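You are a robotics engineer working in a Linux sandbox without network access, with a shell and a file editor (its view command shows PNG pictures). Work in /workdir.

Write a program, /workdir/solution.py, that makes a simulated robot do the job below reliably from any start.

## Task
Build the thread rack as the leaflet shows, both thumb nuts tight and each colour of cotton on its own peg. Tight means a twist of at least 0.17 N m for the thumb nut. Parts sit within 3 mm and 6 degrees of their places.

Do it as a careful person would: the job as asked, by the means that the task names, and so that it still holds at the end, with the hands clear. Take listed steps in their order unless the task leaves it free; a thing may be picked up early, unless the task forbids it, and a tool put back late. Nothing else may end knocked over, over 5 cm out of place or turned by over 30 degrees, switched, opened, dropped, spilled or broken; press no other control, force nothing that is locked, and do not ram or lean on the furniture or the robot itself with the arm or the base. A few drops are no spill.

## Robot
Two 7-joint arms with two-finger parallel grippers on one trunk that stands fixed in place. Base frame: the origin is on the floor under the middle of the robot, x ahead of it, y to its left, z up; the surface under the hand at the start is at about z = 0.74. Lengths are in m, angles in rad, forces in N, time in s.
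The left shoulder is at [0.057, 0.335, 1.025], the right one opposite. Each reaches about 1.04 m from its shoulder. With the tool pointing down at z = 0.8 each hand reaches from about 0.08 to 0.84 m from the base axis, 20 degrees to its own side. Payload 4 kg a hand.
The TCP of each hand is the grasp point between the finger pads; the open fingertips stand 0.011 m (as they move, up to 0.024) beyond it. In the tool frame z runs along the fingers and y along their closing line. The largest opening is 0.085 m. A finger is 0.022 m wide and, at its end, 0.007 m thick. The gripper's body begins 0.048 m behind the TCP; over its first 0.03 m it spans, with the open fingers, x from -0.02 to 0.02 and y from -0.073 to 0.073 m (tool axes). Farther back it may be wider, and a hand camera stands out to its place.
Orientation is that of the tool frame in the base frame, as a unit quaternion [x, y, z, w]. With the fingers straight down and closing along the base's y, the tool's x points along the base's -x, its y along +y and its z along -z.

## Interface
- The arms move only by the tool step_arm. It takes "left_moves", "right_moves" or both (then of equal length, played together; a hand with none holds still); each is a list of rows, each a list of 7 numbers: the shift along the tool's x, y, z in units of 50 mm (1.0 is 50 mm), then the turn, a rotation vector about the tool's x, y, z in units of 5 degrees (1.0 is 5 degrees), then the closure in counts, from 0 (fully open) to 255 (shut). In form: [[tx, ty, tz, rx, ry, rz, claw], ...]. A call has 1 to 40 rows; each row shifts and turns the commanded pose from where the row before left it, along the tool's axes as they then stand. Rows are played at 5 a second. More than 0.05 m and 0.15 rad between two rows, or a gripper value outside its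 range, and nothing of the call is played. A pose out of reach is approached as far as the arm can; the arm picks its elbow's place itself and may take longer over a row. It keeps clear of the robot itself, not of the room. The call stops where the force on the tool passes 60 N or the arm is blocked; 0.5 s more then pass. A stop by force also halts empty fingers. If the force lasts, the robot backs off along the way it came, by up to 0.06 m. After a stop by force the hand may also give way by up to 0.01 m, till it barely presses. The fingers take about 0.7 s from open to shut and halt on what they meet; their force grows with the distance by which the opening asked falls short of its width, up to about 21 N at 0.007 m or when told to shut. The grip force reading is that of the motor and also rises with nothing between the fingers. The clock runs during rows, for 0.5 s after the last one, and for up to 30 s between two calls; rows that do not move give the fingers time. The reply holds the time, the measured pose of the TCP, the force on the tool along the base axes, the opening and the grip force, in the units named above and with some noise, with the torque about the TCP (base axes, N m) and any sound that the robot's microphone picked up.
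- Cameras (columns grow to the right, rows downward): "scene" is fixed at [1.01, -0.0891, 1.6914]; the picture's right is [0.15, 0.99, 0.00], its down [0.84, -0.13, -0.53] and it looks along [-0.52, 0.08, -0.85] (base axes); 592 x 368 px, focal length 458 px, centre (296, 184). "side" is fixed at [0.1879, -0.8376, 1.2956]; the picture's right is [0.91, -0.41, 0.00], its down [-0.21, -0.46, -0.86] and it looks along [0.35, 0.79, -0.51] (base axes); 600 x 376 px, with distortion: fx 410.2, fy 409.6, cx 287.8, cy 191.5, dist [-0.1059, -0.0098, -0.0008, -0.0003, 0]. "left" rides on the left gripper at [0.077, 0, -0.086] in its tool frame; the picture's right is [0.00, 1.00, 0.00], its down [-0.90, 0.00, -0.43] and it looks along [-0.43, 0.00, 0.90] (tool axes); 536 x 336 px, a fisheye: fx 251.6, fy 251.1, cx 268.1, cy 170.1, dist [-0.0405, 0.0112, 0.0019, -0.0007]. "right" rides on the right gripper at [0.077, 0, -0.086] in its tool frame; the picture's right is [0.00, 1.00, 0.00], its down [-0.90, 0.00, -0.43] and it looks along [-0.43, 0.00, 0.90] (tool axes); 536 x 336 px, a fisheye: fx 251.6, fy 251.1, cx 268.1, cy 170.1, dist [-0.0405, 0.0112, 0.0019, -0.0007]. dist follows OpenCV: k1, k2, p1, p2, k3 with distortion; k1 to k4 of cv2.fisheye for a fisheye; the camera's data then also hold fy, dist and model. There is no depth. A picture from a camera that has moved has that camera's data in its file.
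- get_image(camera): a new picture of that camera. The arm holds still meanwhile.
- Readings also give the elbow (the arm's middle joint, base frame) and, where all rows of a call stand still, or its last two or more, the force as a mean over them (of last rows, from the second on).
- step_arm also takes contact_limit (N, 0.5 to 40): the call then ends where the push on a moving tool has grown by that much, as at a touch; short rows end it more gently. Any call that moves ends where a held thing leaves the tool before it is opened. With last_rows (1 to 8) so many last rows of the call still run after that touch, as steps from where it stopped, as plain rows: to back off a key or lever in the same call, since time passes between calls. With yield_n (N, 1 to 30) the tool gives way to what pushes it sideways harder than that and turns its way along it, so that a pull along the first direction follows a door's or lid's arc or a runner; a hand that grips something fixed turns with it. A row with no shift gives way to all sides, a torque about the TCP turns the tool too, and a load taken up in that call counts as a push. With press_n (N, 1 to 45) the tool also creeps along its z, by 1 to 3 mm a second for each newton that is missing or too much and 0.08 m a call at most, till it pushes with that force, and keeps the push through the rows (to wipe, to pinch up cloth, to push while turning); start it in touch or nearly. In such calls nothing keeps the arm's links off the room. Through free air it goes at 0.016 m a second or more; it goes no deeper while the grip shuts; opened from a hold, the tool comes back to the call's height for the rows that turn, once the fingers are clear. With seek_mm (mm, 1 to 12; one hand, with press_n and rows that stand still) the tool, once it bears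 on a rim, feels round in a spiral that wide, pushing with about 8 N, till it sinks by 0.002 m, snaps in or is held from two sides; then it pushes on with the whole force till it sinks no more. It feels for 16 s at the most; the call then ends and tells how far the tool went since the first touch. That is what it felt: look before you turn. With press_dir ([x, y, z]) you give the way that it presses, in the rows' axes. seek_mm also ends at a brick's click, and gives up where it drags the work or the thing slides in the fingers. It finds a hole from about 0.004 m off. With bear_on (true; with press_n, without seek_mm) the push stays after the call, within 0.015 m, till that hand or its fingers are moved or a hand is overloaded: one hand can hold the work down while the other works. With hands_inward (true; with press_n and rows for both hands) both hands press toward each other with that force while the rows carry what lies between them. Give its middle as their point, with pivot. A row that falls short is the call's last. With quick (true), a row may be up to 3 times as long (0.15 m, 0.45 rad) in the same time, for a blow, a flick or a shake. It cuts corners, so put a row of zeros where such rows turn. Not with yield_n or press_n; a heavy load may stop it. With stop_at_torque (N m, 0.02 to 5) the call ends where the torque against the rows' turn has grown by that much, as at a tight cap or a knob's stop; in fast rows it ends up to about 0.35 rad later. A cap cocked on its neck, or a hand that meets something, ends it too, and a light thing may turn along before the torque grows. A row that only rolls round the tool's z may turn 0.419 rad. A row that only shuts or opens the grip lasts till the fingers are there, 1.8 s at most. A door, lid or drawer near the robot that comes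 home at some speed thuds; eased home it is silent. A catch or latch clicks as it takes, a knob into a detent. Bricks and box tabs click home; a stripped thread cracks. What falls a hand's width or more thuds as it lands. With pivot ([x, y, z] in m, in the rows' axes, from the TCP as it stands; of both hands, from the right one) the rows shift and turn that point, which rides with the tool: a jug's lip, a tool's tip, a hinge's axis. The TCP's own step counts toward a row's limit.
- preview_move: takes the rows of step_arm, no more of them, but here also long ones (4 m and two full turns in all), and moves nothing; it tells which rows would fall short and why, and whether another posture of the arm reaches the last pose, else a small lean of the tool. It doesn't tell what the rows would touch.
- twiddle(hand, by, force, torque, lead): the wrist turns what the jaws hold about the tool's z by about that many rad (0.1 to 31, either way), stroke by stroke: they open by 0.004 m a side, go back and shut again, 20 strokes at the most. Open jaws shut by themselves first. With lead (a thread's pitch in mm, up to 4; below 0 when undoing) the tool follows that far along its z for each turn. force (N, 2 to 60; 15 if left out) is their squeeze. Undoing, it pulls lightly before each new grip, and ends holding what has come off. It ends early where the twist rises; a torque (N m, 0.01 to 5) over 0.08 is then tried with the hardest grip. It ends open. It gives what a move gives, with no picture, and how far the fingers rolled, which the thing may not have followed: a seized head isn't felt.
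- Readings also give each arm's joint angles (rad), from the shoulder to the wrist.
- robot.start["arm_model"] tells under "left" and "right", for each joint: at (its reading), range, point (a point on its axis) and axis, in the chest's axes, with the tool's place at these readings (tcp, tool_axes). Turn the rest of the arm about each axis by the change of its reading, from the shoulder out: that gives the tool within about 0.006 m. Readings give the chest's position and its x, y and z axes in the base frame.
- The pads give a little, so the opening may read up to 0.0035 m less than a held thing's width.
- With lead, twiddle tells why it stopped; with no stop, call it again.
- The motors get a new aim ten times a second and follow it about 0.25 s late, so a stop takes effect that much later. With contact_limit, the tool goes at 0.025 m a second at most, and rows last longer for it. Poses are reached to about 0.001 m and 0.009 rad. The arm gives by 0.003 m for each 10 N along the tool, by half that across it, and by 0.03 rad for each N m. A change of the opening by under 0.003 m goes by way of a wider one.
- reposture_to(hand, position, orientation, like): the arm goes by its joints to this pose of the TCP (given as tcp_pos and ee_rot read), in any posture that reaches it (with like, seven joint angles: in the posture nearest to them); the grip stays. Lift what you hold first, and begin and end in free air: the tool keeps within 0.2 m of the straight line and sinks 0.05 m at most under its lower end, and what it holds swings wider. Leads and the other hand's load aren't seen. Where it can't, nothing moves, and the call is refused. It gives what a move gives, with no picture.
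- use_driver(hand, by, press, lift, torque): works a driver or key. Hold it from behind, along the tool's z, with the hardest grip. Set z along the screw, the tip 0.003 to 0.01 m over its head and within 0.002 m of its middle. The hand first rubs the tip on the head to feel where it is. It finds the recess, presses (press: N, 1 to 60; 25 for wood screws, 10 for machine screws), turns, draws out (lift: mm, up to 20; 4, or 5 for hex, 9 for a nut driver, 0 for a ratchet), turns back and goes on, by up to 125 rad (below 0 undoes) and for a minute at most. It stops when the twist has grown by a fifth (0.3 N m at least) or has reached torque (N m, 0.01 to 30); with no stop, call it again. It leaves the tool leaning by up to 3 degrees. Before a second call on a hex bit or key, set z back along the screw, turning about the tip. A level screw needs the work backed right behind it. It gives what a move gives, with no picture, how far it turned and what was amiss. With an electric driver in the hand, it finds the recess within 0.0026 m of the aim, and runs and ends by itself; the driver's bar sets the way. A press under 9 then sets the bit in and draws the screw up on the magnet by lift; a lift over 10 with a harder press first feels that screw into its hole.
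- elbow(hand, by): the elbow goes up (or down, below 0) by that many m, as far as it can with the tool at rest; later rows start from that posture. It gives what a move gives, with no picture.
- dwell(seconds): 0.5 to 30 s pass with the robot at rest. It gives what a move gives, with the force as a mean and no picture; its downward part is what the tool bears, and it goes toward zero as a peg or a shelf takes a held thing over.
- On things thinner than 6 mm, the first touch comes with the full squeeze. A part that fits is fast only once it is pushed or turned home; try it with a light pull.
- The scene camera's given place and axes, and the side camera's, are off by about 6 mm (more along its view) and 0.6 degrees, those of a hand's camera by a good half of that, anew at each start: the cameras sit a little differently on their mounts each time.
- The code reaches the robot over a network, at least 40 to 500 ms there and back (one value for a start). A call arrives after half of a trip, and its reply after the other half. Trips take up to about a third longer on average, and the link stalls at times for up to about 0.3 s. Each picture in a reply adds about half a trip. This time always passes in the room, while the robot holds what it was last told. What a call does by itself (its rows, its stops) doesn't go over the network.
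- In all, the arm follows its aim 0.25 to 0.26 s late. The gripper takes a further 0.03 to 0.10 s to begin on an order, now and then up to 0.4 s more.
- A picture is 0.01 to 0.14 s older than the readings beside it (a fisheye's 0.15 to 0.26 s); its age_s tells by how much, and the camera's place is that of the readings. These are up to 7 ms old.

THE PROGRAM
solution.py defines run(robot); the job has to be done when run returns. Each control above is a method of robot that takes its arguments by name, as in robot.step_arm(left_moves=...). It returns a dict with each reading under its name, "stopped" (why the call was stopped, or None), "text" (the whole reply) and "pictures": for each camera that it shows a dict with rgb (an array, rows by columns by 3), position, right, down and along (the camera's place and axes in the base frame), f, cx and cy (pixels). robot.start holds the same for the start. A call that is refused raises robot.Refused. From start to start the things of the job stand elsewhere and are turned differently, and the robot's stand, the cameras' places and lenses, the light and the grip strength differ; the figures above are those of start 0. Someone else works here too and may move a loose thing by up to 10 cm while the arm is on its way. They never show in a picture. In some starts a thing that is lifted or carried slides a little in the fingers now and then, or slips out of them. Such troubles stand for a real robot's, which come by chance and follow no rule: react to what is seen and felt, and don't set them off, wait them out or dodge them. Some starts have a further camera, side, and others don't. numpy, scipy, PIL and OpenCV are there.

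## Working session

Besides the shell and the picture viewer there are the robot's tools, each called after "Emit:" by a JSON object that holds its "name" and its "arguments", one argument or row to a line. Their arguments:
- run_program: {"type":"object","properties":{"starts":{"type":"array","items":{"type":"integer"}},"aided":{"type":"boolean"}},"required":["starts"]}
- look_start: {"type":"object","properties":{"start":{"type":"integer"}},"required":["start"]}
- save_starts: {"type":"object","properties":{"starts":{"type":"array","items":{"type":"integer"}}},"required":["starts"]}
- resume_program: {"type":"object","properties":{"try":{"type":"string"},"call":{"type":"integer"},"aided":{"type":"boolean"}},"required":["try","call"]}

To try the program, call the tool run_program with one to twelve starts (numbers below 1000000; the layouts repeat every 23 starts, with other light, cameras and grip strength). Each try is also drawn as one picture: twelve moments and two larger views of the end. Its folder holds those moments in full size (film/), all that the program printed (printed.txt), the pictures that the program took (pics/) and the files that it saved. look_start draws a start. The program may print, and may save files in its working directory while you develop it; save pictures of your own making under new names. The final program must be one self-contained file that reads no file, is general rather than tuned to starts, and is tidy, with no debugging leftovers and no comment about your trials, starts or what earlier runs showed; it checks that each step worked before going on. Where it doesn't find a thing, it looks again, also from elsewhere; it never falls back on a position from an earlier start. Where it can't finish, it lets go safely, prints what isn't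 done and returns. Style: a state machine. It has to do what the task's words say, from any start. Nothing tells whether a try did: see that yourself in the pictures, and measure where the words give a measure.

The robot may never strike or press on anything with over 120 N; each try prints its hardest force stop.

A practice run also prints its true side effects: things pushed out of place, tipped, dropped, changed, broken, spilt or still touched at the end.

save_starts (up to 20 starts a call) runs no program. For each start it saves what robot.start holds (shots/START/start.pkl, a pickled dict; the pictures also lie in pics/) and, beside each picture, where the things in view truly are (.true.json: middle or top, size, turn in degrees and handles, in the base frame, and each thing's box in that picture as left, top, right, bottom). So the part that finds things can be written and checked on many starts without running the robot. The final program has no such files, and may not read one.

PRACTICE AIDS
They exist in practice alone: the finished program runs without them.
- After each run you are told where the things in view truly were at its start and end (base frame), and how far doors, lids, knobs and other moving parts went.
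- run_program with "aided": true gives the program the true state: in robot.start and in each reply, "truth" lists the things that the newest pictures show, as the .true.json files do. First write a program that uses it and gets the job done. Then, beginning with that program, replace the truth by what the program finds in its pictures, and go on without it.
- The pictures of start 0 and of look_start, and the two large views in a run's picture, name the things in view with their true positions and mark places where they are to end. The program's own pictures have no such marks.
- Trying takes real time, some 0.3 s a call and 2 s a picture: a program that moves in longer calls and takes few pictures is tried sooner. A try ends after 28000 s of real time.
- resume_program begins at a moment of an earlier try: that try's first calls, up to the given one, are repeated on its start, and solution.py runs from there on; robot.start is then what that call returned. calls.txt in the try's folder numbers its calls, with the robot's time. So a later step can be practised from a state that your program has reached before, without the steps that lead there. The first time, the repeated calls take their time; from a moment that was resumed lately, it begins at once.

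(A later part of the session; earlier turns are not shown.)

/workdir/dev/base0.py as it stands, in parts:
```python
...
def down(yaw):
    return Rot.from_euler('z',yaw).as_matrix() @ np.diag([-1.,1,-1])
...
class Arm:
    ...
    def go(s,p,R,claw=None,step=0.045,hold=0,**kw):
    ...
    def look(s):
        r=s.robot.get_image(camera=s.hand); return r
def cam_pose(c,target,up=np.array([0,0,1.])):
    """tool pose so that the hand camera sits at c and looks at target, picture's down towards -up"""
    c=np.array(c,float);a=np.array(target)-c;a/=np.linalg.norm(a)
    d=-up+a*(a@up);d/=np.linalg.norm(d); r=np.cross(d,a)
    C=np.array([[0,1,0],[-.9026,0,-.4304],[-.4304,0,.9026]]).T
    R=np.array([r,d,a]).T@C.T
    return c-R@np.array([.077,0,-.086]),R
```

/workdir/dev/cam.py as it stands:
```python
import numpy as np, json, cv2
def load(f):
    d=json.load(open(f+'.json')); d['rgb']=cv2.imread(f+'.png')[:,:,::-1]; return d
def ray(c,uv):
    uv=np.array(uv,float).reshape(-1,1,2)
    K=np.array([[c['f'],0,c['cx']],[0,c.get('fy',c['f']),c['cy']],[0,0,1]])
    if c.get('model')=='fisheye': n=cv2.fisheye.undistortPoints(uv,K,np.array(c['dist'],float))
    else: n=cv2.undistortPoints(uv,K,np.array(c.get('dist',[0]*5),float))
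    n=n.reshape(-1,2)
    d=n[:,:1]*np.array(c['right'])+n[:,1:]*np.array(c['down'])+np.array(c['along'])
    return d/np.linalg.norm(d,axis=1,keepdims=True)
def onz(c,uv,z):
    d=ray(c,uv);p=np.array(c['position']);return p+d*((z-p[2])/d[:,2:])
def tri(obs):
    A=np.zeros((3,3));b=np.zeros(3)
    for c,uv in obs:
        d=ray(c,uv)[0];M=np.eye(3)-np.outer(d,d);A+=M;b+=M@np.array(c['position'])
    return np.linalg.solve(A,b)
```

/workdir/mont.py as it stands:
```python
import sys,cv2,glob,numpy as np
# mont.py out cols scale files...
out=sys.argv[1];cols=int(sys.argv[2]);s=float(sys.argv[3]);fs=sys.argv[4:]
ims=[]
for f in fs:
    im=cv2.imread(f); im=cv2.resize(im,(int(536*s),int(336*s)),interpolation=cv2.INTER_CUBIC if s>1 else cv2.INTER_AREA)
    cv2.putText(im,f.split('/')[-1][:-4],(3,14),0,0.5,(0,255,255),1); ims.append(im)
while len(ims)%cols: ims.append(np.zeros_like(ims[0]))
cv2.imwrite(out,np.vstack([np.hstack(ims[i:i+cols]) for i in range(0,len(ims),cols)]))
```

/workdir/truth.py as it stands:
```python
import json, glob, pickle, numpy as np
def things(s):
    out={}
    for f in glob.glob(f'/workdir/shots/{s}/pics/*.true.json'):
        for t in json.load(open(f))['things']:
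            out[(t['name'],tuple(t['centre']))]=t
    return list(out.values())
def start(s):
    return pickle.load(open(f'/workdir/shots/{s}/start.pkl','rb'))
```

View /workdir/v/a.png

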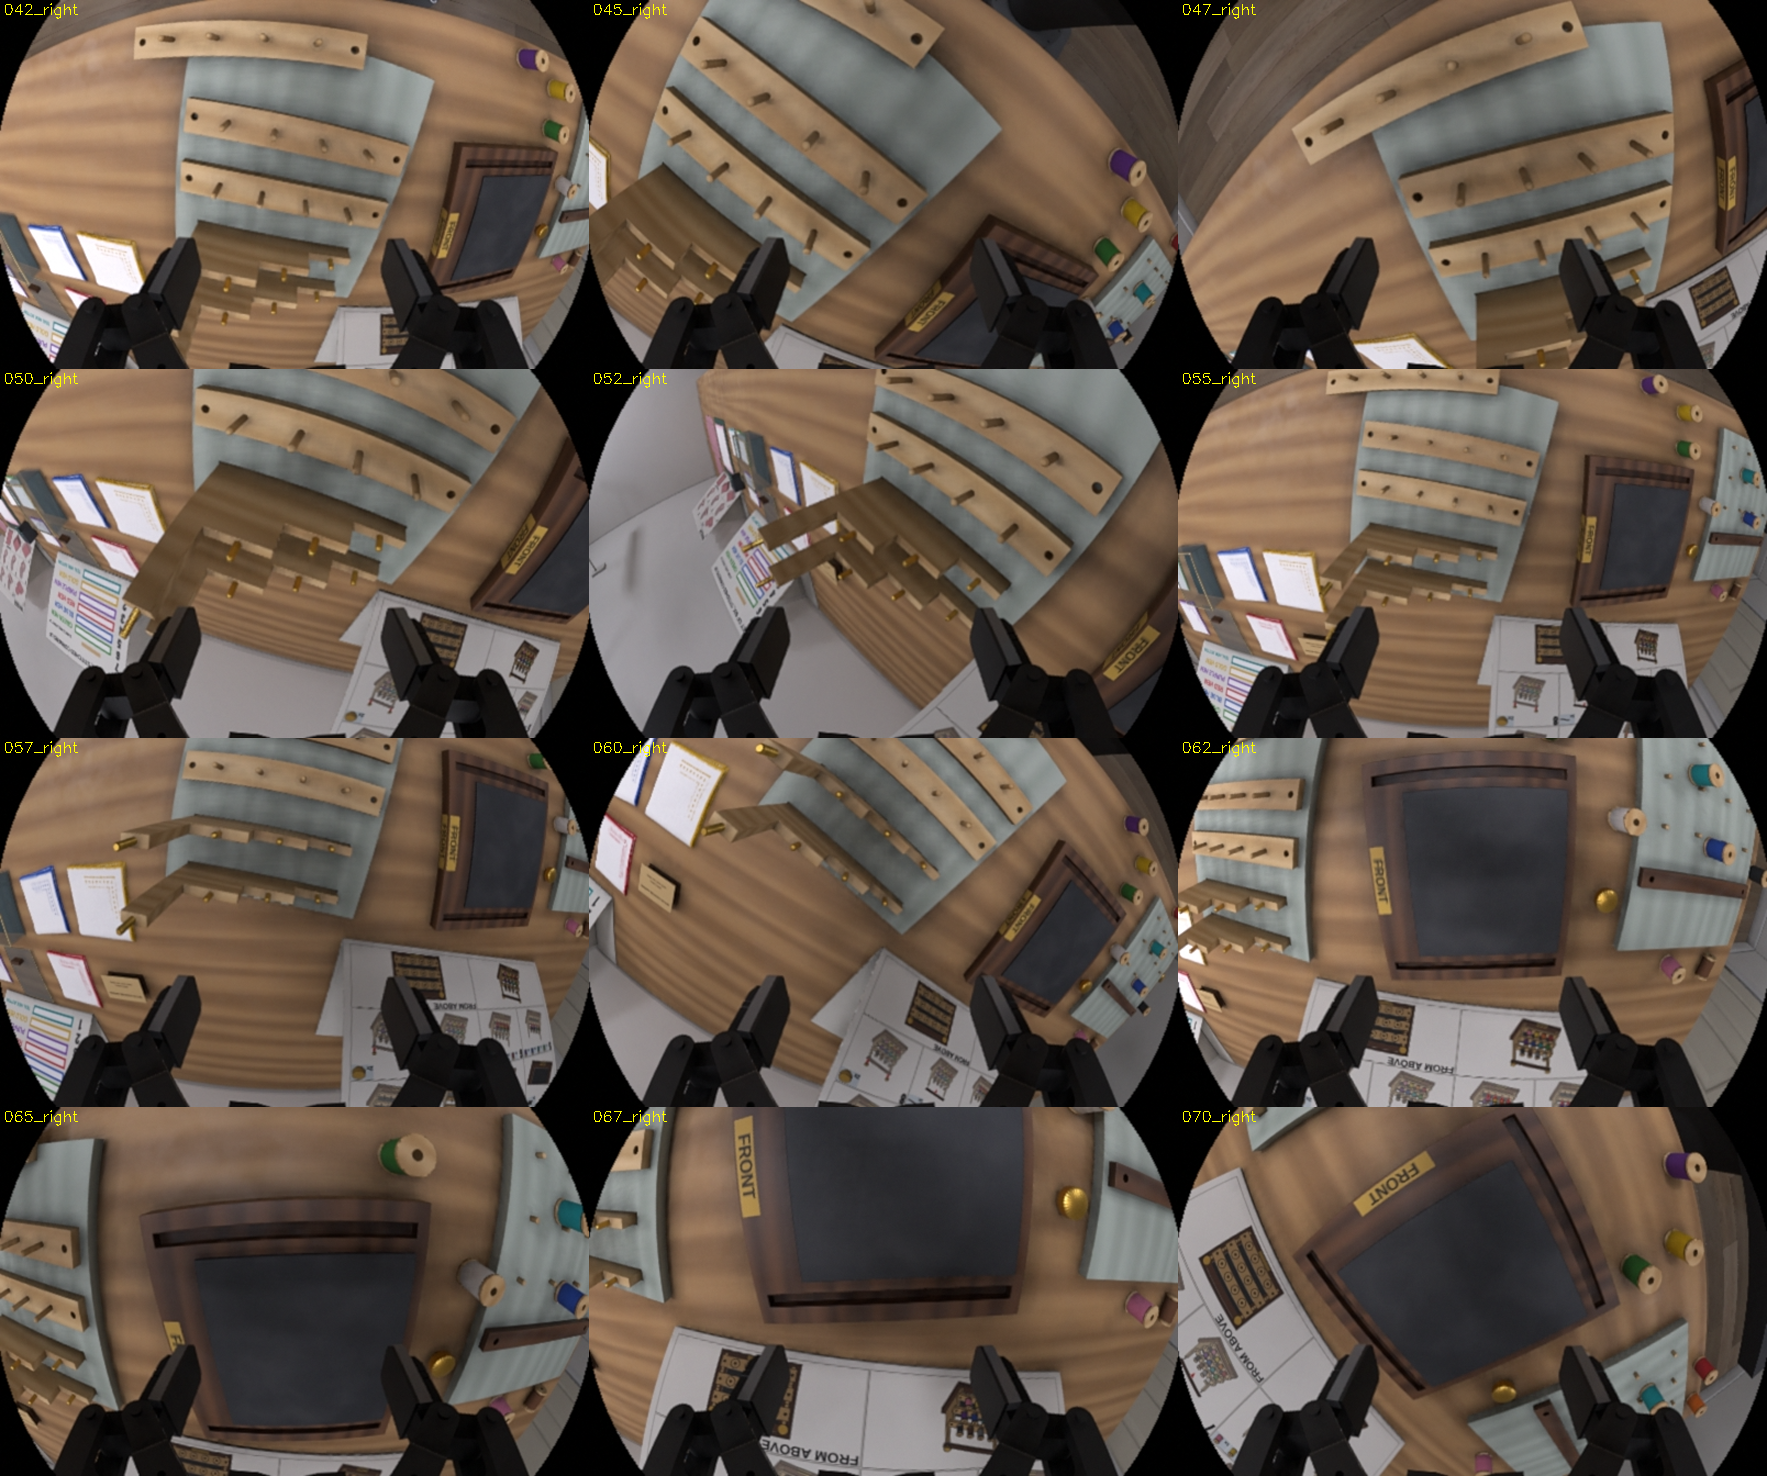

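View /workdir/v/b.png

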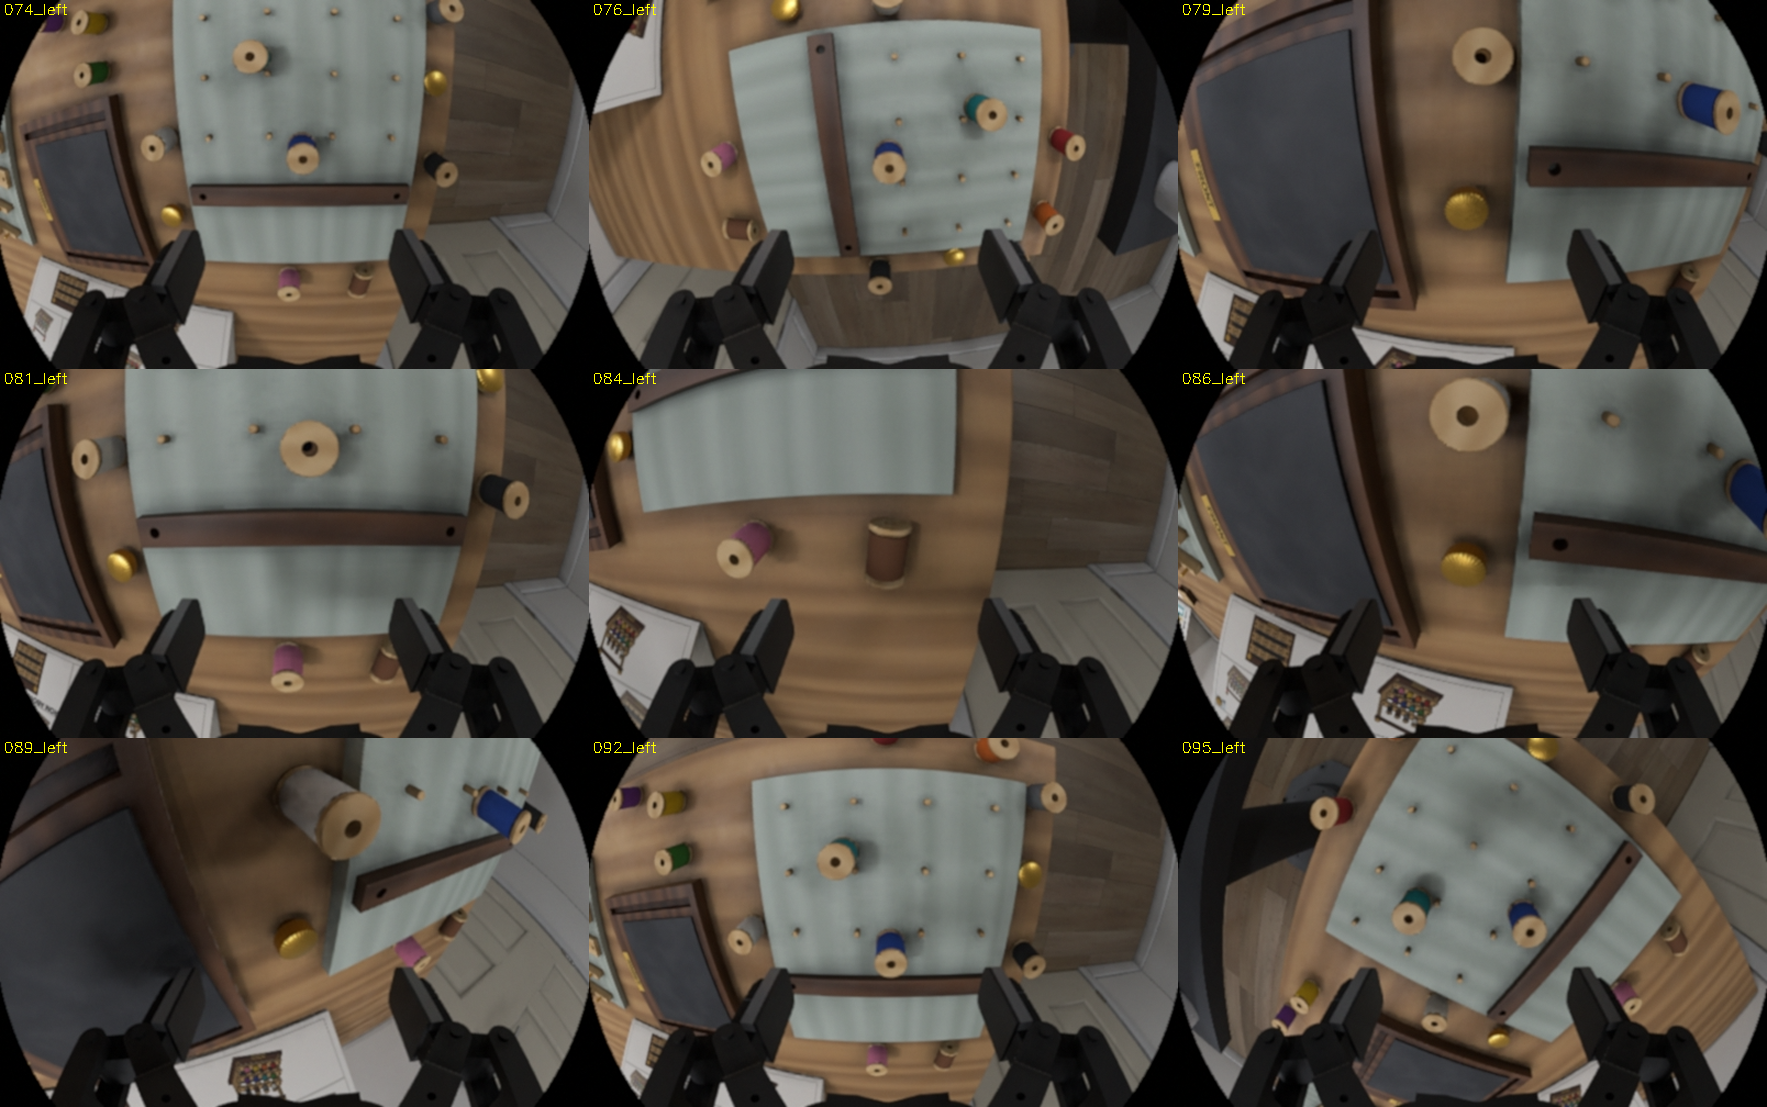

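```bash
cd /workdir
python3 - <<'E'
import sys; sys.path.insert(0,'/workdir')
from truth import *
from scipy.spatial.transform import Rotation as Rot
np.set_printoptions(precision=4,suppress=True,linewidth=200)
for s in range(0,23,3):
    st=start(s)
    for h in ('left','right'):
        c=st['pictures'][h]; R=Rot.from_quat(st[h+'_ee_rot']).as_matrix(); p=np.array(st[h+'_tcp_pos'])
        print(s,h,R.T@(c['position']-p),R.T@c['along'],c['f'],c['cx'],c['cy'],c.get('model'),c['rgb'].shape,c.get('dist'),st[h+'_joint angles'])
    print('   ',{k:(v['rgb'].shape[:2],v['f'],v.get('model'),np.round(v['position'],2)) for k,v in st['pictures'].items() if k in('scene','side')})
E
```

```text
0 left [ 0.0772  0.     -0.0858] [-0.4298  0.001   0.9029] 251.6 268.1 170.1 fisheye (336, 536, 3) [-0.0405  0.0112  0.0019 -0.0007] [-0.518, 0.487, -1.079, 1.506, 0.433, 1.405, 2.559]
0 right [ 0.0769 -0.0004 -0.0858] [-0.4304  0.0004  0.9026] 251.6 268.1 170.1 fisheye (336, 536, 3) [-0.0405  0.0112  0.0019 -0.0007] [-0.03, 0.581, -0.689, 1.37, 0.368, 1.319, 2.471]
    {'scene': ((368, 592), 458.4, None, array([ 1.01, -0.09,  1.69])), 'side': ((376, 600), 410.2, 'radial', array([ 0.19, -0.84,  1.3 ]))}
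3 left [ 0.0771 -0.0002 -0.0862] [-0.4306  0.001   0.9026] 251.6 268.1 170.1 fisheye (336, 536, 3) [-0.0405  0.0112  0.0019 -0.0007] [0.867, 0.405, 0.049, 1.4, -0.019, 1.337, 2.323]
3 right [ 0.077  -0.0005 -0.0856] [-0.4311  0.0002  0.9022] 251.6 268.1 170.1 fisheye (336, 536, 3) [-0.0405  0.0112  0.0019 -0.0007] [-0.192, 0.323, 0.565, 1.349, -0.171, 1.517, -2.398]
    {'scene': ((368, 592), 374.1, None, array([ 0.1 , -1.23,  1.49])), 'side': ((376, 600), 482.5, 'radial', array([-0.04, -2.04,  1.55]))}
6 left [ 0.0769  0.0003 -0.0861] [-0.4296 -0.0008  0.9031] 251.6 268.1 170.1 fisheye (336, 536, 3) [-0.0405  0.0112  0.0019 -0.0007] [0.874, 0.394, 0.059, 1.335, -0.023, 1.414, 2.325]
6 right [ 0.0773 -0.0001 -0.086 ] [-0.4294 -0.0009  0.9031] 251.6 268.1 170.1 fisheye (336, 536, 3) [-0.0405  0.0112  0.0019 -0.0007] [0.227, 0.216, 0.791, 1.511, -0.154, 1.478, -2.574]
    {'scene': ((368, 592), 440.3, None, array([ 0.19, -1.12,  1.48])), 'side': ((376, 600), 482.7, 'radial', array([-0.15,  0.37,  1.09]))}
9 left [ 0.0764  0.0004 -0.0861] [-0.4295 -0.0018  0.9031] 251.6 268.1 170.1 fisheye (336, 536, 3) [-0.0405  0.0112  0.0019 -0.0007] [2.133, -0.733, 1.337, 1.665, 0.714, 1.655, 2.342]
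9 right [ 0.0767  0.0004 -0.0858] [-0.4303 -0.001   0.9027] 251.6 268.1 170.1 fisheye (336, 536, 3) [-0.0405  0.0112  0.0019 -0.0007] [0.375, 0.414, -0.312, 1.337, 0.126, 1.41, 2.457]
    {'scene': ((368, 592), 505.5, None, array([ 0.9 , -0.91,  1.81])), 'side': ((376, 600), 482.5, 'radial', array([ 0.67, -1.23,  1.35]))}
12 left [ 0.0771  0.0004 -0.086 ] [-0.43   -0.0001  0.9028] 251.6 268.1 170.1 fisheye (336, 536, 3) [-0.0405  0.0112  0.0019 -0.0007] [0.586, 0.452, -0.426, 1.33, 0.183, 1.396, 2.136]
12 right [ 0.0772 -0.0004 -0.086 ] [-0.43    0.0002  0.9028] 251.6 268.1 170.1 fisheye (336, 536, 3) [-0.0405  0.0112  0.0019 -0.0007] [-0.309, 0.466, 0.496, 1.311, -0.218, 1.417, -2.347]
    {'scene': ((368, 592), 371.4, None, array([ 0.09, -1.  ,  1.62])), 'side': ((376, 600), 485.4, 'radial', array([ 0.31, -1.33,  1.14]))}
15 left [ 0.0767  0.0001 -0.0857] [-0.4302  0.0017  0.9027] 251.6 268.1 170.1 fisheye (336, 536, 3) [-0.0405  0.0112  0.0019 -0.0007] [-0.826, 0.66, -1.346, 1.421, 0.639, 1.553, 2.667]
15 right [ 0.0769  0.0005 -0.0859] [-0.4302  0.0015  0.9027] 251.6 268.1 170.1 fisheye (336, 536, 3) [-0.0405  0.0112  0.0019 -0.0007] [-0.003, 0.567, -0.667, 1.321, 0.346, 1.368, 2.487]
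    {'scene': ((368, 592), 486.6, None, array([-0.11,  0.23,  1.95])), 'side': ((376, 600), 482.5, 'radial', array([ 1.19, -1.02,  1.34]))}
18 left [ 0.0773 -0.0004 -0.086 ] [-0.429  -0.0003  0.9033] 251.6 268.1 170.1 fisheye (336, 536, 3) [-0.0405  0.0112  0.0019 -0.0007] [0.881, 0.421, 0.052, 1.396, -0.023, 1.325, 2.314]
18 right [ 0.0768 -0.0008 -0.0858] [-0.4293 -0.0004  0.9032] 251.6 268.1 170.1 fisheye (336, 536, 3) [-0.0405  0.0112  0.0019 -0.0007] [-0.541, 0.325, 0.215, 1.562, -0.072, 1.264, -2.374]
    {'scene': ((368, 592), 428.9, None, array([-0.09,  0.17,  1.52])), 'side': ((376, 600), 482.5, 'radial', array([-0.07, -1.16,  1.26]))}
21 left [ 0.0764  0.     -0.0859] [-0.4317  0.0005  0.9021] 251.6 268.1 170.1 fisheye (336, 536, 3) [-0.0405  0.0112  0.0019 -0.0007] [0.81, 0.628, 0.063, 0.822, -0.037, 1.693, 2.377]
21 right [ 0.0764  0.0009 -0.0859] [-0.4312  0.0009  0.9022] 251.6 268.1 170.1 fisheye (336, 536, 3) [-0.0405  0.0112  0.0019 -0.0007] [-0.393, 0.454, 0.408, 1.276, -0.176, 1.447, -2.354]
    {'scene': ((368, 592), 505.5, None, array([-0.1 , -1.68,  1.95])), 'side': ((376, 600), 457.0, 'radial', array([-0.04,  0.37,  1.17]))}
```

```bash
cd /workdir && cat > dev/calib_test.py <<'E'
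import sys,glob,re; sys.path.insert(0,'/workdir'); sys.path.insert(0,'/workdir/dev')
from cam import *; from truth import *
from scipy.spatial.transform import Rotation as Rot
from scipy.optimize import least_squares
from scipy import ndimage as ni
np.set_printoptions(precision=4,suppress=True,linewidth=200)
C=np.array([[0,1,0],[-.9028,0,-.43],[-.43,0,.9028]]).T
def axes(c):
    R=np.array([c['right'],c['down'],c['along']]).T; u,_,v=np.linalg.svd(R); return u@v
def proj(c,P,m=np.zeros(6)):
    R=axes(c); t=np.array(c['position'])+R@m[:3]; R=R@Rot.from_rotvec(m[3:6]).as_matrix()
    q=(P-t)@R; r=np.hypot(q[...,0],q[...,1]); th=np.arctan2(r,q[...,2]); k=c['dist']
    td=th*(1+k[0]*th**2+k[1]*th**4+k[2]*th**6+k[3]*th**8)
    o=m[6:9] if len(m)>6 else np.zeros(3)
    return np.stack([c['f']*(1+o[2])*td*q[...,0]/r+c['cx']+o[0],c['fy']*(1+o[2])*td*q[...,1]/r+c['cy']+o[1]],-1)
def hole(c,P,m):
    g=np.arange(-40,41)*0.00025; X,Y=np.meshgrid(g,g)
    for it in range(3):
        uv=proj(c,np.stack([P[0]+X,P[1]+Y,P[2]+0*X],-1),m).astype(np.float32)
        if uv.min()<2 or uv[...,0].max()>534 or uv[...,1].max()>334: return None
        im=cv2.remap(c['rgb'][...,0].astype(np.float32),uv[...,0],uv[...,1],cv2.INTER_CUBIC)
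        rr=np.hypot(X,Y)
        if it==0:
            s=ni.gaussian_filter(im,8)-ni.gaussian_filter(im,20); s[rr>0.007]=1e9; i=np.argmin(s); P=P+[X.flat[i],Y.flat[i],0]; continue
        hi=np.median(im[(rr>0.006)&(rr<0.009)]); lo=np.percentile(im[rr<0.003],70)
        if hi<90 or lo>0.6*hi or np.std(im[(rr>0.007)&(rr<0.009)])>12: return None
        w=np.clip((hi-im)/(hi-lo)*3-1,0,1)*(rr<0.006)
        P=P+[(w*X).sum()/w.sum(),(w*Y).sum()/w.sum(),0]
    return proj(c,P,m),np.sqrt(w.sum()/np.pi)*0.25
if __name__=='__main__':
  reels=[t for t in things(0) if 'reel' in t['name'] and t['tilt']==0]
  P0=np.array([t['centre'] for t in reels])+[0,0,0.02]
  for hand in ('left','right'):
    cs=[load(f[:-4]) for f in sorted(glob.glob(f'runs/006_start0/pics/*_{hand}.png'))]
    m=np.zeros(9)
    for rep in range(2):
        obs=[]
        for i,c in enumerate(cs):
            for j,P in enumerate(P0):
                if np.linalg.norm(P-c['position'])>0.36: continue
                h=hole(c,P,m)
                if h: obs.append((i,j,h[0],h[1]))
        def res(x):
            P=P0+x[9:].reshape(-1,3)
            return np.concatenate([np.concatenate([proj(cs[i],P[j],x[:9])-uv for i,j,uv,_ in obs]),x[9:]*(20 if hand=='left' else 500),x[6:9]*[0.2,0.2,30]])
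        r=least_squares(res,np.zeros(9+P0.size),loss='soft_l1',f_scale=0.3,x_scale='jac'); m=r.x[:9]
    e=r.fun[:2*len(obs)].reshape(-1,2)
    print(hand,len(obs),'mount',m,'rms',e.std(0),'hole r',np.median([o[3] for o in obs]))
    print((r.x[9:].reshape(-1,3)*1000).round(1).T)
    for i in range(len(cs)):
        k=[n for n,o in enumerate(obs) if o[0]==i]
        if k: print(i,len(k),e[k].mean(0).round(2),e[k].std(0).round(2))
E
python3 dev/calib_test.py
```

```text
left 55 mount [-0.0005  0.0015  0.0031  0.0032  0.      0.0039  0.2388 -0.3953  0.0005] rms [0.1245 0.1523] hole r 3.642296
[[-0.4 -0.8 -0.1 -0.4 -0.4 -0.5 -0.5 -0.  -0.6 -0.1 -0.3]
 [ 0.   0.2  0.3 -0.1  0.3 -0.1  0.  -0.   0.3 -0.7  0.2]
 [ 0.   0.  -0.3 -0.1  0.1 -0.2  0.2 -0.   0.2  1.1 -0.5]]
0 3 [-0.02 -0.  ] [0.08 0.05]
1 7 [-0.12  0.02] [0.11 0.08]
2 6 [0.11 0.19] [0.04 0.1 ]
3 2 [0.08 0.03] [0.18 0.04]
4 4 [-0.02 -0.05] [0.1 0.1]
5 1 [-0.01  0.03] [0. 0.]
6 1 [-0.23  0.2 ] [0. 0.]
7 1 [-0.   -0.26] [0. 0.]
8 7 [ 0.03 -0.05] [0.06 0.07]
9 5 [ 0.16 -0.24] [0.1  0.04]
10 6 [0.01 0.2 ] [0.13 0.12]
11 7 [-0.05 -0.07] [0.05 0.06]
12 5 [-0.07 -0.02] [0.07 0.09]
right 12 mount [ 0.0028 -0.0034  0.0018 -0.0046 -0.0026 -0.0003  0.0588  0.0341 -0.0004] rms [0.0725 0.0721] hole r 3.6083713
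[[ 0.   0.   0.   0.2 -0.1  0.  -0.  -0.3 -0.1  0.   0. ]
 [-0.   0.  -0.1 -0.  -0.2  0.   0.  -0.2 -0.1  0.   0. ]
 [ 0.  -0.   0.   0.1 -0.1  0.   0.  -0.1 -0.   0.   0. ]]
0 2 [ 0.08 -0.07] [0.01 0.06]
2 2 [-0.01  0.06] [0.03 0.02]
9 2 [-0.07  0.07] [0.07 0.09]
10 2 [ 0.07 -0.04] [0.08 0.04]
11 1 [ 0.01 -0.07] [0. 0.]
12 3 [-0.04  0.01] [0.02 0.03]
```

```bash
cd /workdir
cat > dev/rect.py <<'E'
import sys; sys.path.insert(0,'/workdir/dev')
from calib_test import *
M={'left':np.array([-0.0005,0.0015,0.0031,0.0032,0.,0.0039,0.2388,-0.3953,0.0005]),'right':np.array([0.0028,-0.0034,0.0018,-0.0046,-0.0026,-0.0003,0.0588,0.0341,-0.0004])}
def rect(name,o,u,v,ur,vr,s=5,gain=1.5,run='006_start0'):
    c=load(f'runs/{run}/pics/'+name); m=M[name.split('_')[1]]
    a=np.arange(ur[0]*s,ur[1]*s)/s; b=np.arange(vr[1]*s,vr[0]*s,-1)/s
    A,B=np.meshgrid(a,b); P=np.array(o)+A[...,None]*np.array(u)/1000+B[...,None]*np.array(v)/1000
    uv=proj(c,P,m).astype(np.float32)
    im=cv2.remap(np.ascontiguousarray(c['rgb'][...,::-1]),uv[...,0],uv[...,1],cv2.INTER_CUBIC)
    im=np.clip(im*float(gain),0,255).astype(np.uint8)
    for x in range(-200,201,10):
        if ur[0]<=x<ur[1]:
            X=(x-ur[0])*s; cv2.putText(im,str(x),(X-10,12),0,0.33,(0,255,255),1)
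            for y in range(-200,201,10):
                if vr[0]<y<=vr[1]:
                    Y=(vr[1]-y)*s; im[Y,max(X-2,0):X+3]=(255,255,0); im[max(Y-2,0):Y+3,X]=(255,255,0)
                    if x==ur[0]: cv2.putText(im,str(y),(2,Y+4),0,0.33,(0,255,255),1)
    return im
def dirs(deg):
    a=np.radians(deg); return np.array([np.cos(a),np.sin(a),0]),np.array([-np.sin(a),np.cos(a),0])
if __name__=='__main__':
    x,y=dirs(167)
    o=np.array([0.612,-0.353,0.746])+0.005*x
    a=rect('052_right',o,y,[0,0,1],(-100,100),(0,190),s=4,gain=1.9); b=rect('050_right',o,y,[0,0,1],(-100,100),(0,190),s=4,gain=1.9)
    cv2.imwrite('v/a.png',np.hstack([a,b]))
    x,y=dirs(2)
    a=rect('062_right',[0.608,-0.041,0.766],x,y,(-130,130),(-110,110),s=4,gain=2.2)
    b=rect('065_right',[0.608,-0.041,0.766],x,y,(-130,-60),(-110,110),s=4,gain=2.2)
    c=rect('067_right',[0.608,-0.041,0.766],x,y,(60,130),(-110,110),s=4,gain=2.2)
    cv2.imwrite('v/b.png',np.hstack([a,b,c]))
E
python3 dev/rect.py
```

```text
(no output)
```

View /workdir/v/a.png

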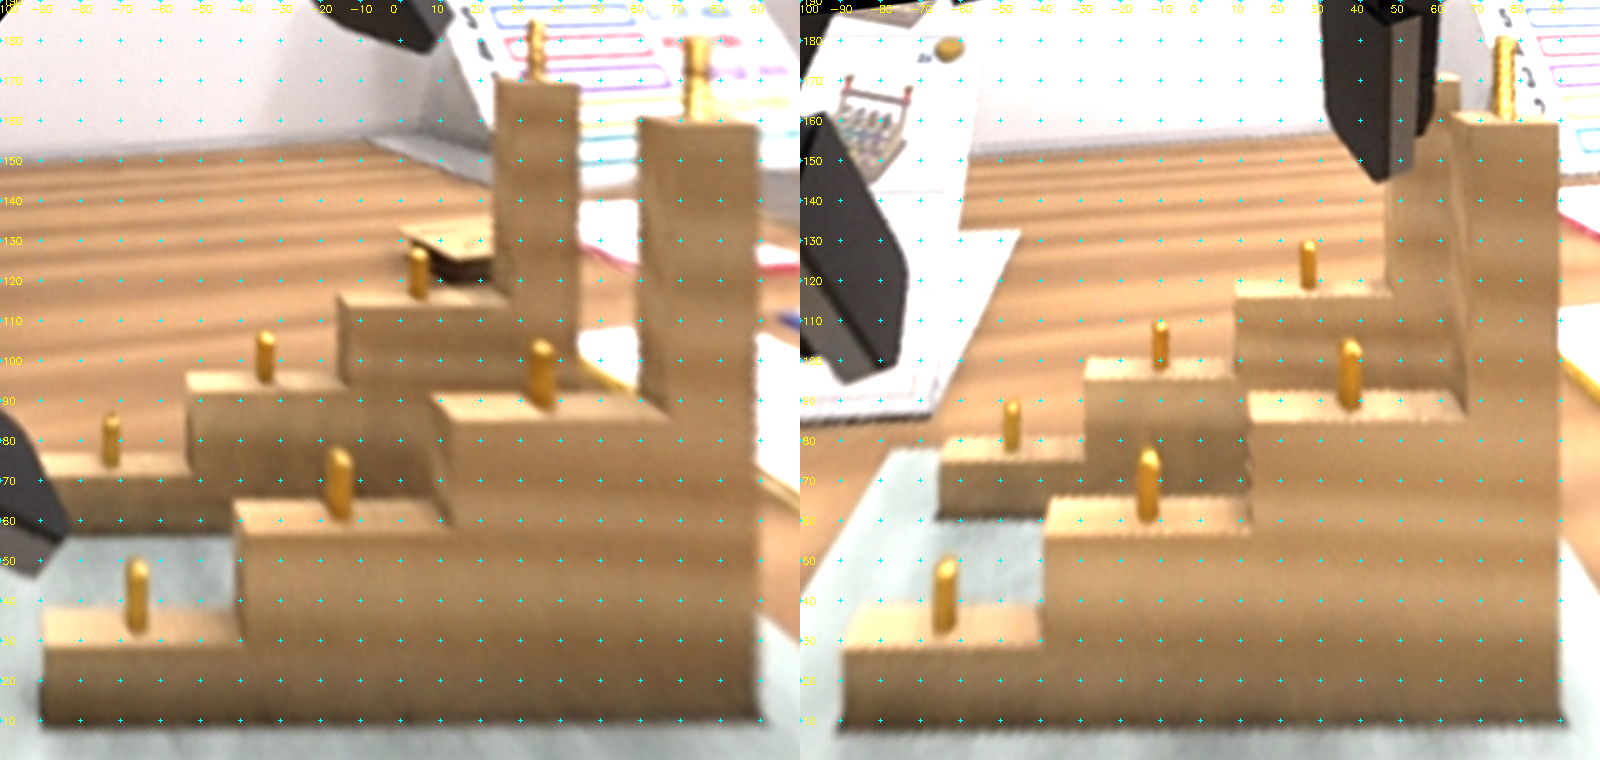

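View /workdir/v/b.png

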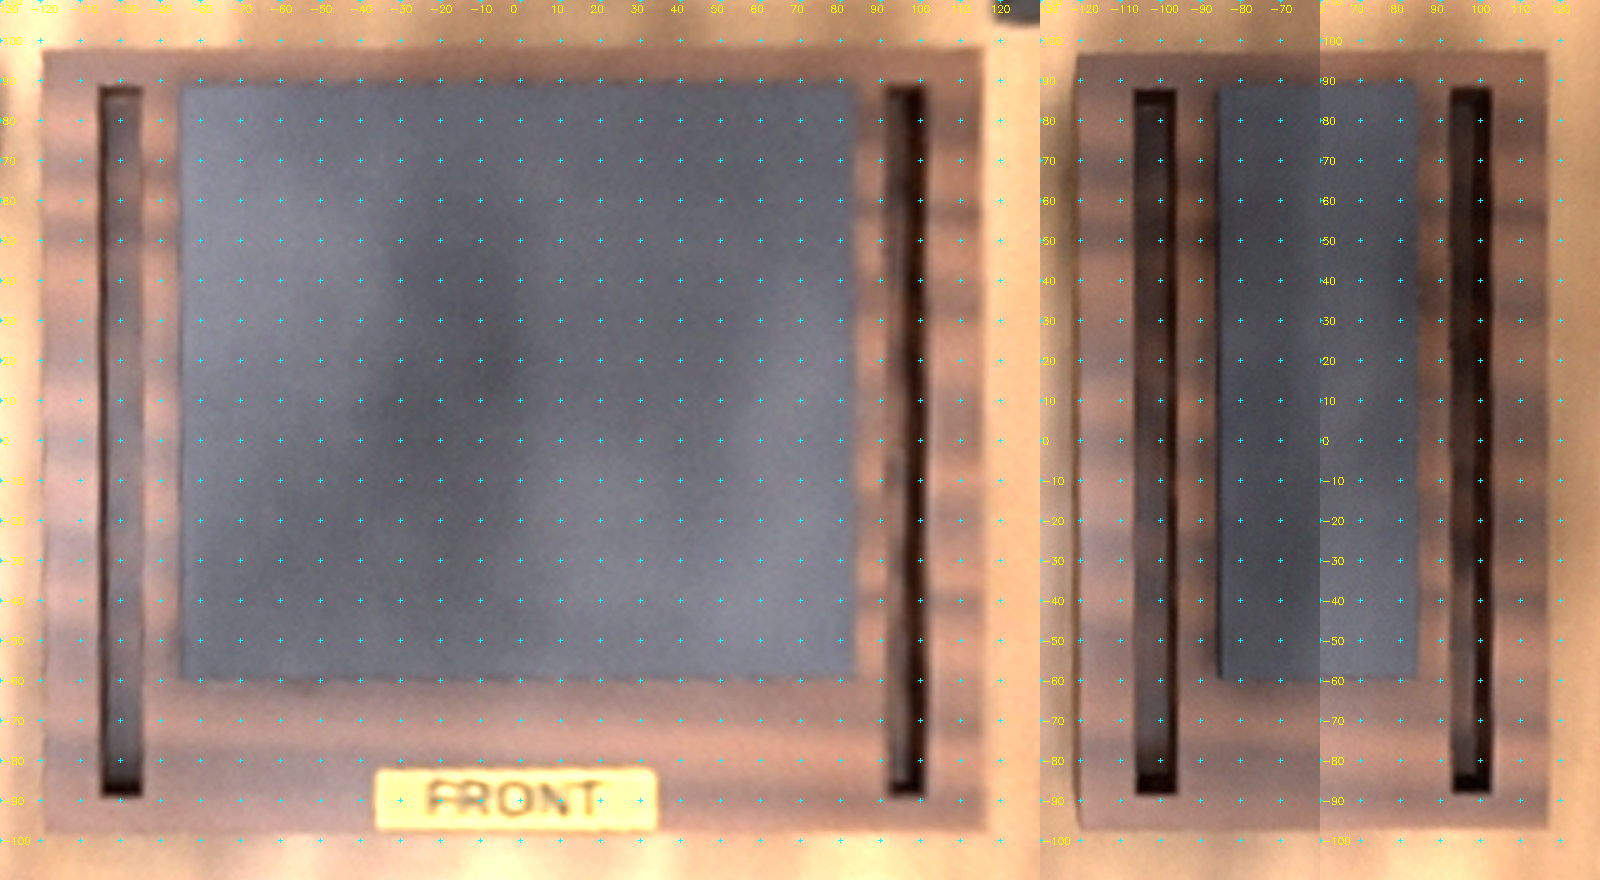

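```bash
cd /workdir
cat > dev/logwrap.py <<'E'

_run = run
def run(robot):
    import pickle, time
    class Spy:
        Refused = robot.Refused
        start = robot.start
        def __getattr__(self, name):
            def call(**kw):
                t = time.time()
                try:
                    r = getattr(robot, name)(**kw)
                except robot.Refused as e:
                    pickle.dump((name, kw, {'refused': str(e)}, 0), f); f.flush()
                    raise
                pickle.dump((name, kw, r, time.time() - t), f); f.flush()
                return r
            return call
    with open('log.pkl', 'wb') as f:
        pickle.dump(('start', {}, robot.start, 0), f)
        _run(Spy())
E
cat > dev/logs.py <<'E'
import pickle,glob
def log(run):
    p=glob.glob(f'/workdir/runs/{run}*/log.pkl')[0]; out=[]
    with open(p,'rb') as f:
        while True:
            try: out.append(pickle.load(f))
            except EOFError: return out
E
(cat dev/base0.py; cat <<'E'
def run(robot):
    t00=time.time(); print('begin',t00)
    R=Arm(robot,'right'); L=Arm(robot,'left')
    def st(rows,**kw):
        R.r=robot.step_arm(right_moves=rows,**kw)
    Z=[0,0,0,0,0,0,0]
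    for i in range(25): st([[0,0.01,0,0,0,0,0]])
    for i in range(12): st([[0,0,0,0,0,-0.02,0]])
    for i in range(4):
        st([[0,0,-0.4,0,0,0,0]]+[Z]); st([[0,0,0.4,0,0,0,0]]+[Z]); R.look()
        st([[0.4,0,0,0,0,0,0]]+[Z]); st([[-0.4,0,0,0,0,0,0]]+[Z]); 
    if robot.start['left_tcp_pos'][1]>0.25 and robot.start['left_tcp_pos'][1]<0.26:
        L.r=R.r
        L.go((0.45,0.35,1.1),down(0)); R.r=L.r
        R.go((0.5,-0.15,1.0),down(-np.pi/2),hold=1); L.r=R.r
        p,Rm=cam_pose((0.5,0.15,1.06),(0.5,-0.15,1.06),up=np.array([0,0,-1.]))
        L.go(p,Rm@Rot.from_euler('z',0).as_matrix(),hold=1); R.r=L.r
        for c in (0,130,225):
            R.go((0.5,-0.15,1.0),down(-np.pi/2),claw=c,hold=4); L.look(); R.look()
        R.go((0.5,-0.15,1.0),down(0),claw=130,hold=1); L.look()
    print('end',time.time(),time.time()-t00)
E
cat dev/logwrap.py) > solution.py
```

```text
(no output)
```

Emit:
{"name": "run_program", "arguments": {
  "starts": [0,1,3]
}}

```text
start 0: the program ran to its end; ended at 91 s after 71 calls; force stops 0; side effects: none; picture: runs/007_start0/film.png
truly, at the start (base frame, m): rack base middle [0.608, -0.041, 0.753], turned 2.0 degrees; red cotton reel middle [0.36, 0.251, 0.76], turned 168.0 degrees; orange cotton reel middle [0.368, 0.342, 0.76], turned -61.0 degrees; yellow cotton reel middle [0.396, 0.031, 0.76], turned 21.0 degrees; pink cotton reel middle [0.726, 0.242, 0.76], turned 141.0 degrees; green cotton reel middle [0.455, 0.033, 0.76], turned -75.0 degrees; teal cotton reel middle [0.466, 0.216, 0.776], turned -62.0 degrees; blue cotton reel middle [0.55, 0.256, 0.776], turned -29.0 degrees; purple cotton reel middle [0.371, -0.044, 0.76], turned -147.0 degrees; white cotton reel middle [0.541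, 0.114, 0.76], turned 15.0 degrees; grey cotton reel middle [0.405, 0.391, 0.76], turned 1.0 degrees; brown cotton reel middle [0.734, 0.336, 0.753], turned 84.0 degrees; black cotton reel middle [0.57, 0.403, 0.76], turned 166.0 degrees; dark tie bar middle [0.6, 0.255, 0.761], turned -90.0 degrees; stepped side middle [0.612, -0.353, 0.836], turned 167.0 degrees; stepped side middle [0.667, -0.365, 0.836], turned 167.0 degrees
truly, at the end (base frame, m): rack base middle [0.608, -0.041, 0.753], turned 2.0 degrees; red cotton reel middle [0.36, 0.251, 0.76], turned 168.0 degrees; orange cotton reel middle [0.368, 0.342, 0.76], turned -61.0 degrees; yellow cotton reel middle [0.396, 0.031, 0.76], turned 21.0 degrees; pink cotton reel middle [0.726, 0.242, 0.76], turned 141.0 degrees; green cotton reel middle [0.455, 0.033, 0.76], turned -75.0 degrees; teal cotton reel middle [0.466, 0.216, 0.776], turned -62.0 degrees; blue cotton reel middle [0.55, 0.256, 0.776], turned -29.0 degrees; purple cotton reel middle [0.371, -0.044, 0.76], turned -147.0 degrees; white cotton reel middle [0.541, 0.114, 0.76], turned 15.0 degrees; grey cotton reel middle [0.405, 0.391, 0.76], turned 1.0 degrees; brown cotton reel middle [0.734, 0.336, 0.753], turned 84.0 degrees; black cotton reel middle [0.57, 0.403, 0.76], turned 166.0 degrees; dark tie bar middle [0.6, 0.255, 0.761], turned -90.0 degrees; stepped side middle [0.612, -0.353, 0.836], turned 167.0 degrees; stepped side middle [0.667, -0.365, 0.836], turned 167.0 degrees
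begin 1797961926.3158686
left go [0.45 0.35 1.1 ] err [ 0.2  0.3 -1.5] [ 0.   -0.23  0.  ] None real 1.19 t 68.9 [] F [-1.0, 0.1, -0.6] op 0.0849
right go [ 0.5  -0.15  1.  ] err [ 0.2 -0.6 -1.9] [-0.08 -0.08 -0.  ] None real 2.78 t 72.4 [] F [-0.2, -0.5, -0.5] op 0.0854
left go [0.5    0.0392 1.0925] err [-2.6 28.6  3.1] [4.13 4.67 6.94] None real 2.51 t 76.4 [] F [-0.5, -0.8, 0.0] op 0.0849
right go [ 0.5  -0.15  1.  ] err [0.2 0.1 0. ] [-0.08 -0.08 -0.  ] None real 1.52 t 78.4 [] F [0.6, -0.9, -0.6] op 0.0854
right go [ 0.5  -0.15  1.  ] err [0.2 0.1 0.1] [-0.08 -0.08 -0.  ] None real 1.33 t 81.7 [] F [-0.2, -0.2, 0.1] op 0.0415
right go [ 0.5  -0.15  1.  ] err [0.3 0.1 0.1] [-0.08  0.41 -0.  ] None real 1.3 t 85.0 [] F [-0.3, 0.4, -0.7] op 0.0098
right go [ 0.5  -0.15  1.  ] err [-0.8 -0.1  0.3] [ 0.34 -0.23  0.  ] None real 2.52 t 90.0 [] F [0.6, 0.3, -0.8] op 0.0416
end 1797962016.5133617 90.19749355316162

start 1: the program ran to its end; ended at 46 s after 57 calls; force stops 0; side effects: none; picture: runs/007_start1/film.png
truly, at the start (base frame, m): rack base middle [0.682, 0.062, 0.753], turned 56.0 degrees; red cotton reel middle [0.636, 0.306, 0.76], turned -126.0 degrees; orange cotton reel middle [0.427, 0.124, 0.776], turned 50.0 degrees; yellow cotton reel middle [0.592, 0.414, 0.76], turned -164.0 degrees; pink cotton reel middle [0.515, 0.203, 0.776], turned -85.0 degrees; green cotton reel middle [0.524, 0.096, 0.753], turned 41.0 degrees; teal cotton reel middle [0.366, 0.294, 0.776], turned 110.0 degrees; blue cotton reel middle [0.339, 0.236, 0.776], turned -25.0 degrees; purple cotton reel middle [0.508, 0.449, 0.76], turned 56.0 degrees; white cotton reel middle [0.368, 0.137, 0.776], turned -161.0 degrees; grey cotton reel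 middle [0.397, 0.063, 0.76], turned -50.0 degrees; brown cotton reel middle [0.395, 0.177, 0.776], turned 124.0 degrees; black cotton reel middle [0.297, 0.285, 0.76], turned 172.0 degrees; dark tie bar middle [0.501, 0.289, 0.761], turned -48.0 degrees; stepped side middle [0.878, -0.126, 0.836], turned -136.0 degrees; stepped side middle [0.919, -0.086, 0.836], turned -136.0 degrees
truly, at the end (base frame, m): rack base middle [0.682, 0.062, 0.753], turned 56.0 degrees; red cotton reel middle [0.636, 0.306, 0.76], turned -126.0 degrees; orange cotton reel middle [0.427, 0.124, 0.776], turned 50.0 degrees; yellow cotton reel middle [0.592, 0.414, 0.76], turned -164.0 degrees; pink cotton reel middle [0.515, 0.203, 0.776], turned -85.0 degrees; green cotton reel middle [0.524, 0.096, 0.753], turned 41.0 degrees; teal cotton reel middle [0.366, 0.294, 0.776], turned 110.0 degrees; blue cotton reel middle [0.339, 0.236, 0.776], turned -25.0 degrees; purple cotton reel middle [0.508, 0.449, 0.76], turned 56.0 degrees; white cotton reel middle [0.368, 0.137, 0.776], turned -161.0 degrees; grey cotton reel middle [0.397, 0.063, 0.76], turned -50.0 degrees; brown cotton reel middle [0.395, 0.177, 0.776], turned 124.0 degrees; black cotton reel middle [0.297, 0.285, 0.76], turned 172.0 degrees; dark tie bar middle [0.501, 0.289, 0.761], turned -48.0 degrees; stepped side middle [0.878, -0.126, 0.836], turned -136.0 degrees; stepped side middle [0.919, -0.086, 0.836], turned -136.0 degrees
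begin 1797961926.2242732
end 1797961979.1989458 52.97467279434204

start 3: the program ran to its end; ended at 46 s after 57 calls; force stops 0; side effects: none; picture: runs/007_start3/film.png
truly, at the start (base frame, m): rack base middle [0.348, -0.452, 0.753], turned -171.0 degrees; red cotton reel middle [0.545, -0.442, 0.76], turned 93.0 degrees; orange cotton reel middle [0.229, -0.27, 0.76], turned 155.0 degrees; yellow cotton reel middle [0.53, -0.261, 0.776], turned 118.0 degrees; pink cotton reel middle [0.336, -0.124, 0.776], turned 21.0 degrees; green cotton reel middle [0.223, -0.121, 0.76], turned 144.0 degrees; teal cotton reel middle [0.579, -0.129, 0.76], turned 92.0 degrees; blue cotton reel middle [0.28, -0.134, 0.776], turned -178.0 degrees; purple cotton reel middle [0.404, -0.121, 0.776], turned -122.0 degrees; white cotton reel middle [0.576, -0.085, 0.76], turned 53.0 degrees; grey cotton reel middle [0.286, -0.301, 0.776], turned 159.0 degrees; brown cotton reel middle [0.357, -0.291, 0.776], turned -144.0 degrees; black cotton reel middle [0.211, -0.208, 0.76], turned -15.0 degrees; dark tie bar middle [0.45, -0.195, 0.761], turned -90.0 degrees; stepped side middle [0.44, -0.751, 0.836], turned -179.0 degrees; stepped side middle [0.497, -0.75, 0.836], turned -179.0 degrees
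truly, at the end (base frame, m): rack base middle [0.348, -0.452, 0.753], turned -171.0 degrees; red cotton reel middle [0.545, -0.442, 0.76], turned 93.0 degrees; orange cotton reel middle [0.229, -0.27, 0.76], turned 155.0 degrees; yellow cotton reel middle [0.53, -0.261, 0.776], turned 118.0 degrees; pink cotton reel middle [0.336, -0.124, 0.776], turned 21.0 degrees; green cotton reel middle [0.223, -0.121, 0.76], turned 144.0 degrees; teal cotton reel middle [0.579, -0.129, 0.76], turned 92.0 degrees; blue cotton reel middle [0.28, -0.134, 0.776], turned -178.0 degrees; purple cotton reel middle [0.404, -0.121, 0.776], turned -122.0 degrees; white cotton reel middle [0.576, -0.085, 0.76], turned 53.0 degrees; grey cotton reel middle [0.286, -0.301, 0.776], turned 159.0 degrees; brown cotton reel middle [0.357, -0.291, 0.776], turned -144.0 degrees; black cotton reel middle [0.211, -0.208, 0.76], turned -15.0 degrees; dark tie bar middle [0.45, -0.195, 0.761], turned -90.0 degrees; stepped side middle [0.44, -0.751, 0.836], turned -179.0 degrees; stepped side middle [0.497, -0.75, 0.836], turned -179.0 degrees
begin 1797961926.2158542
end 1797961979.569404 53.35354995727539
```

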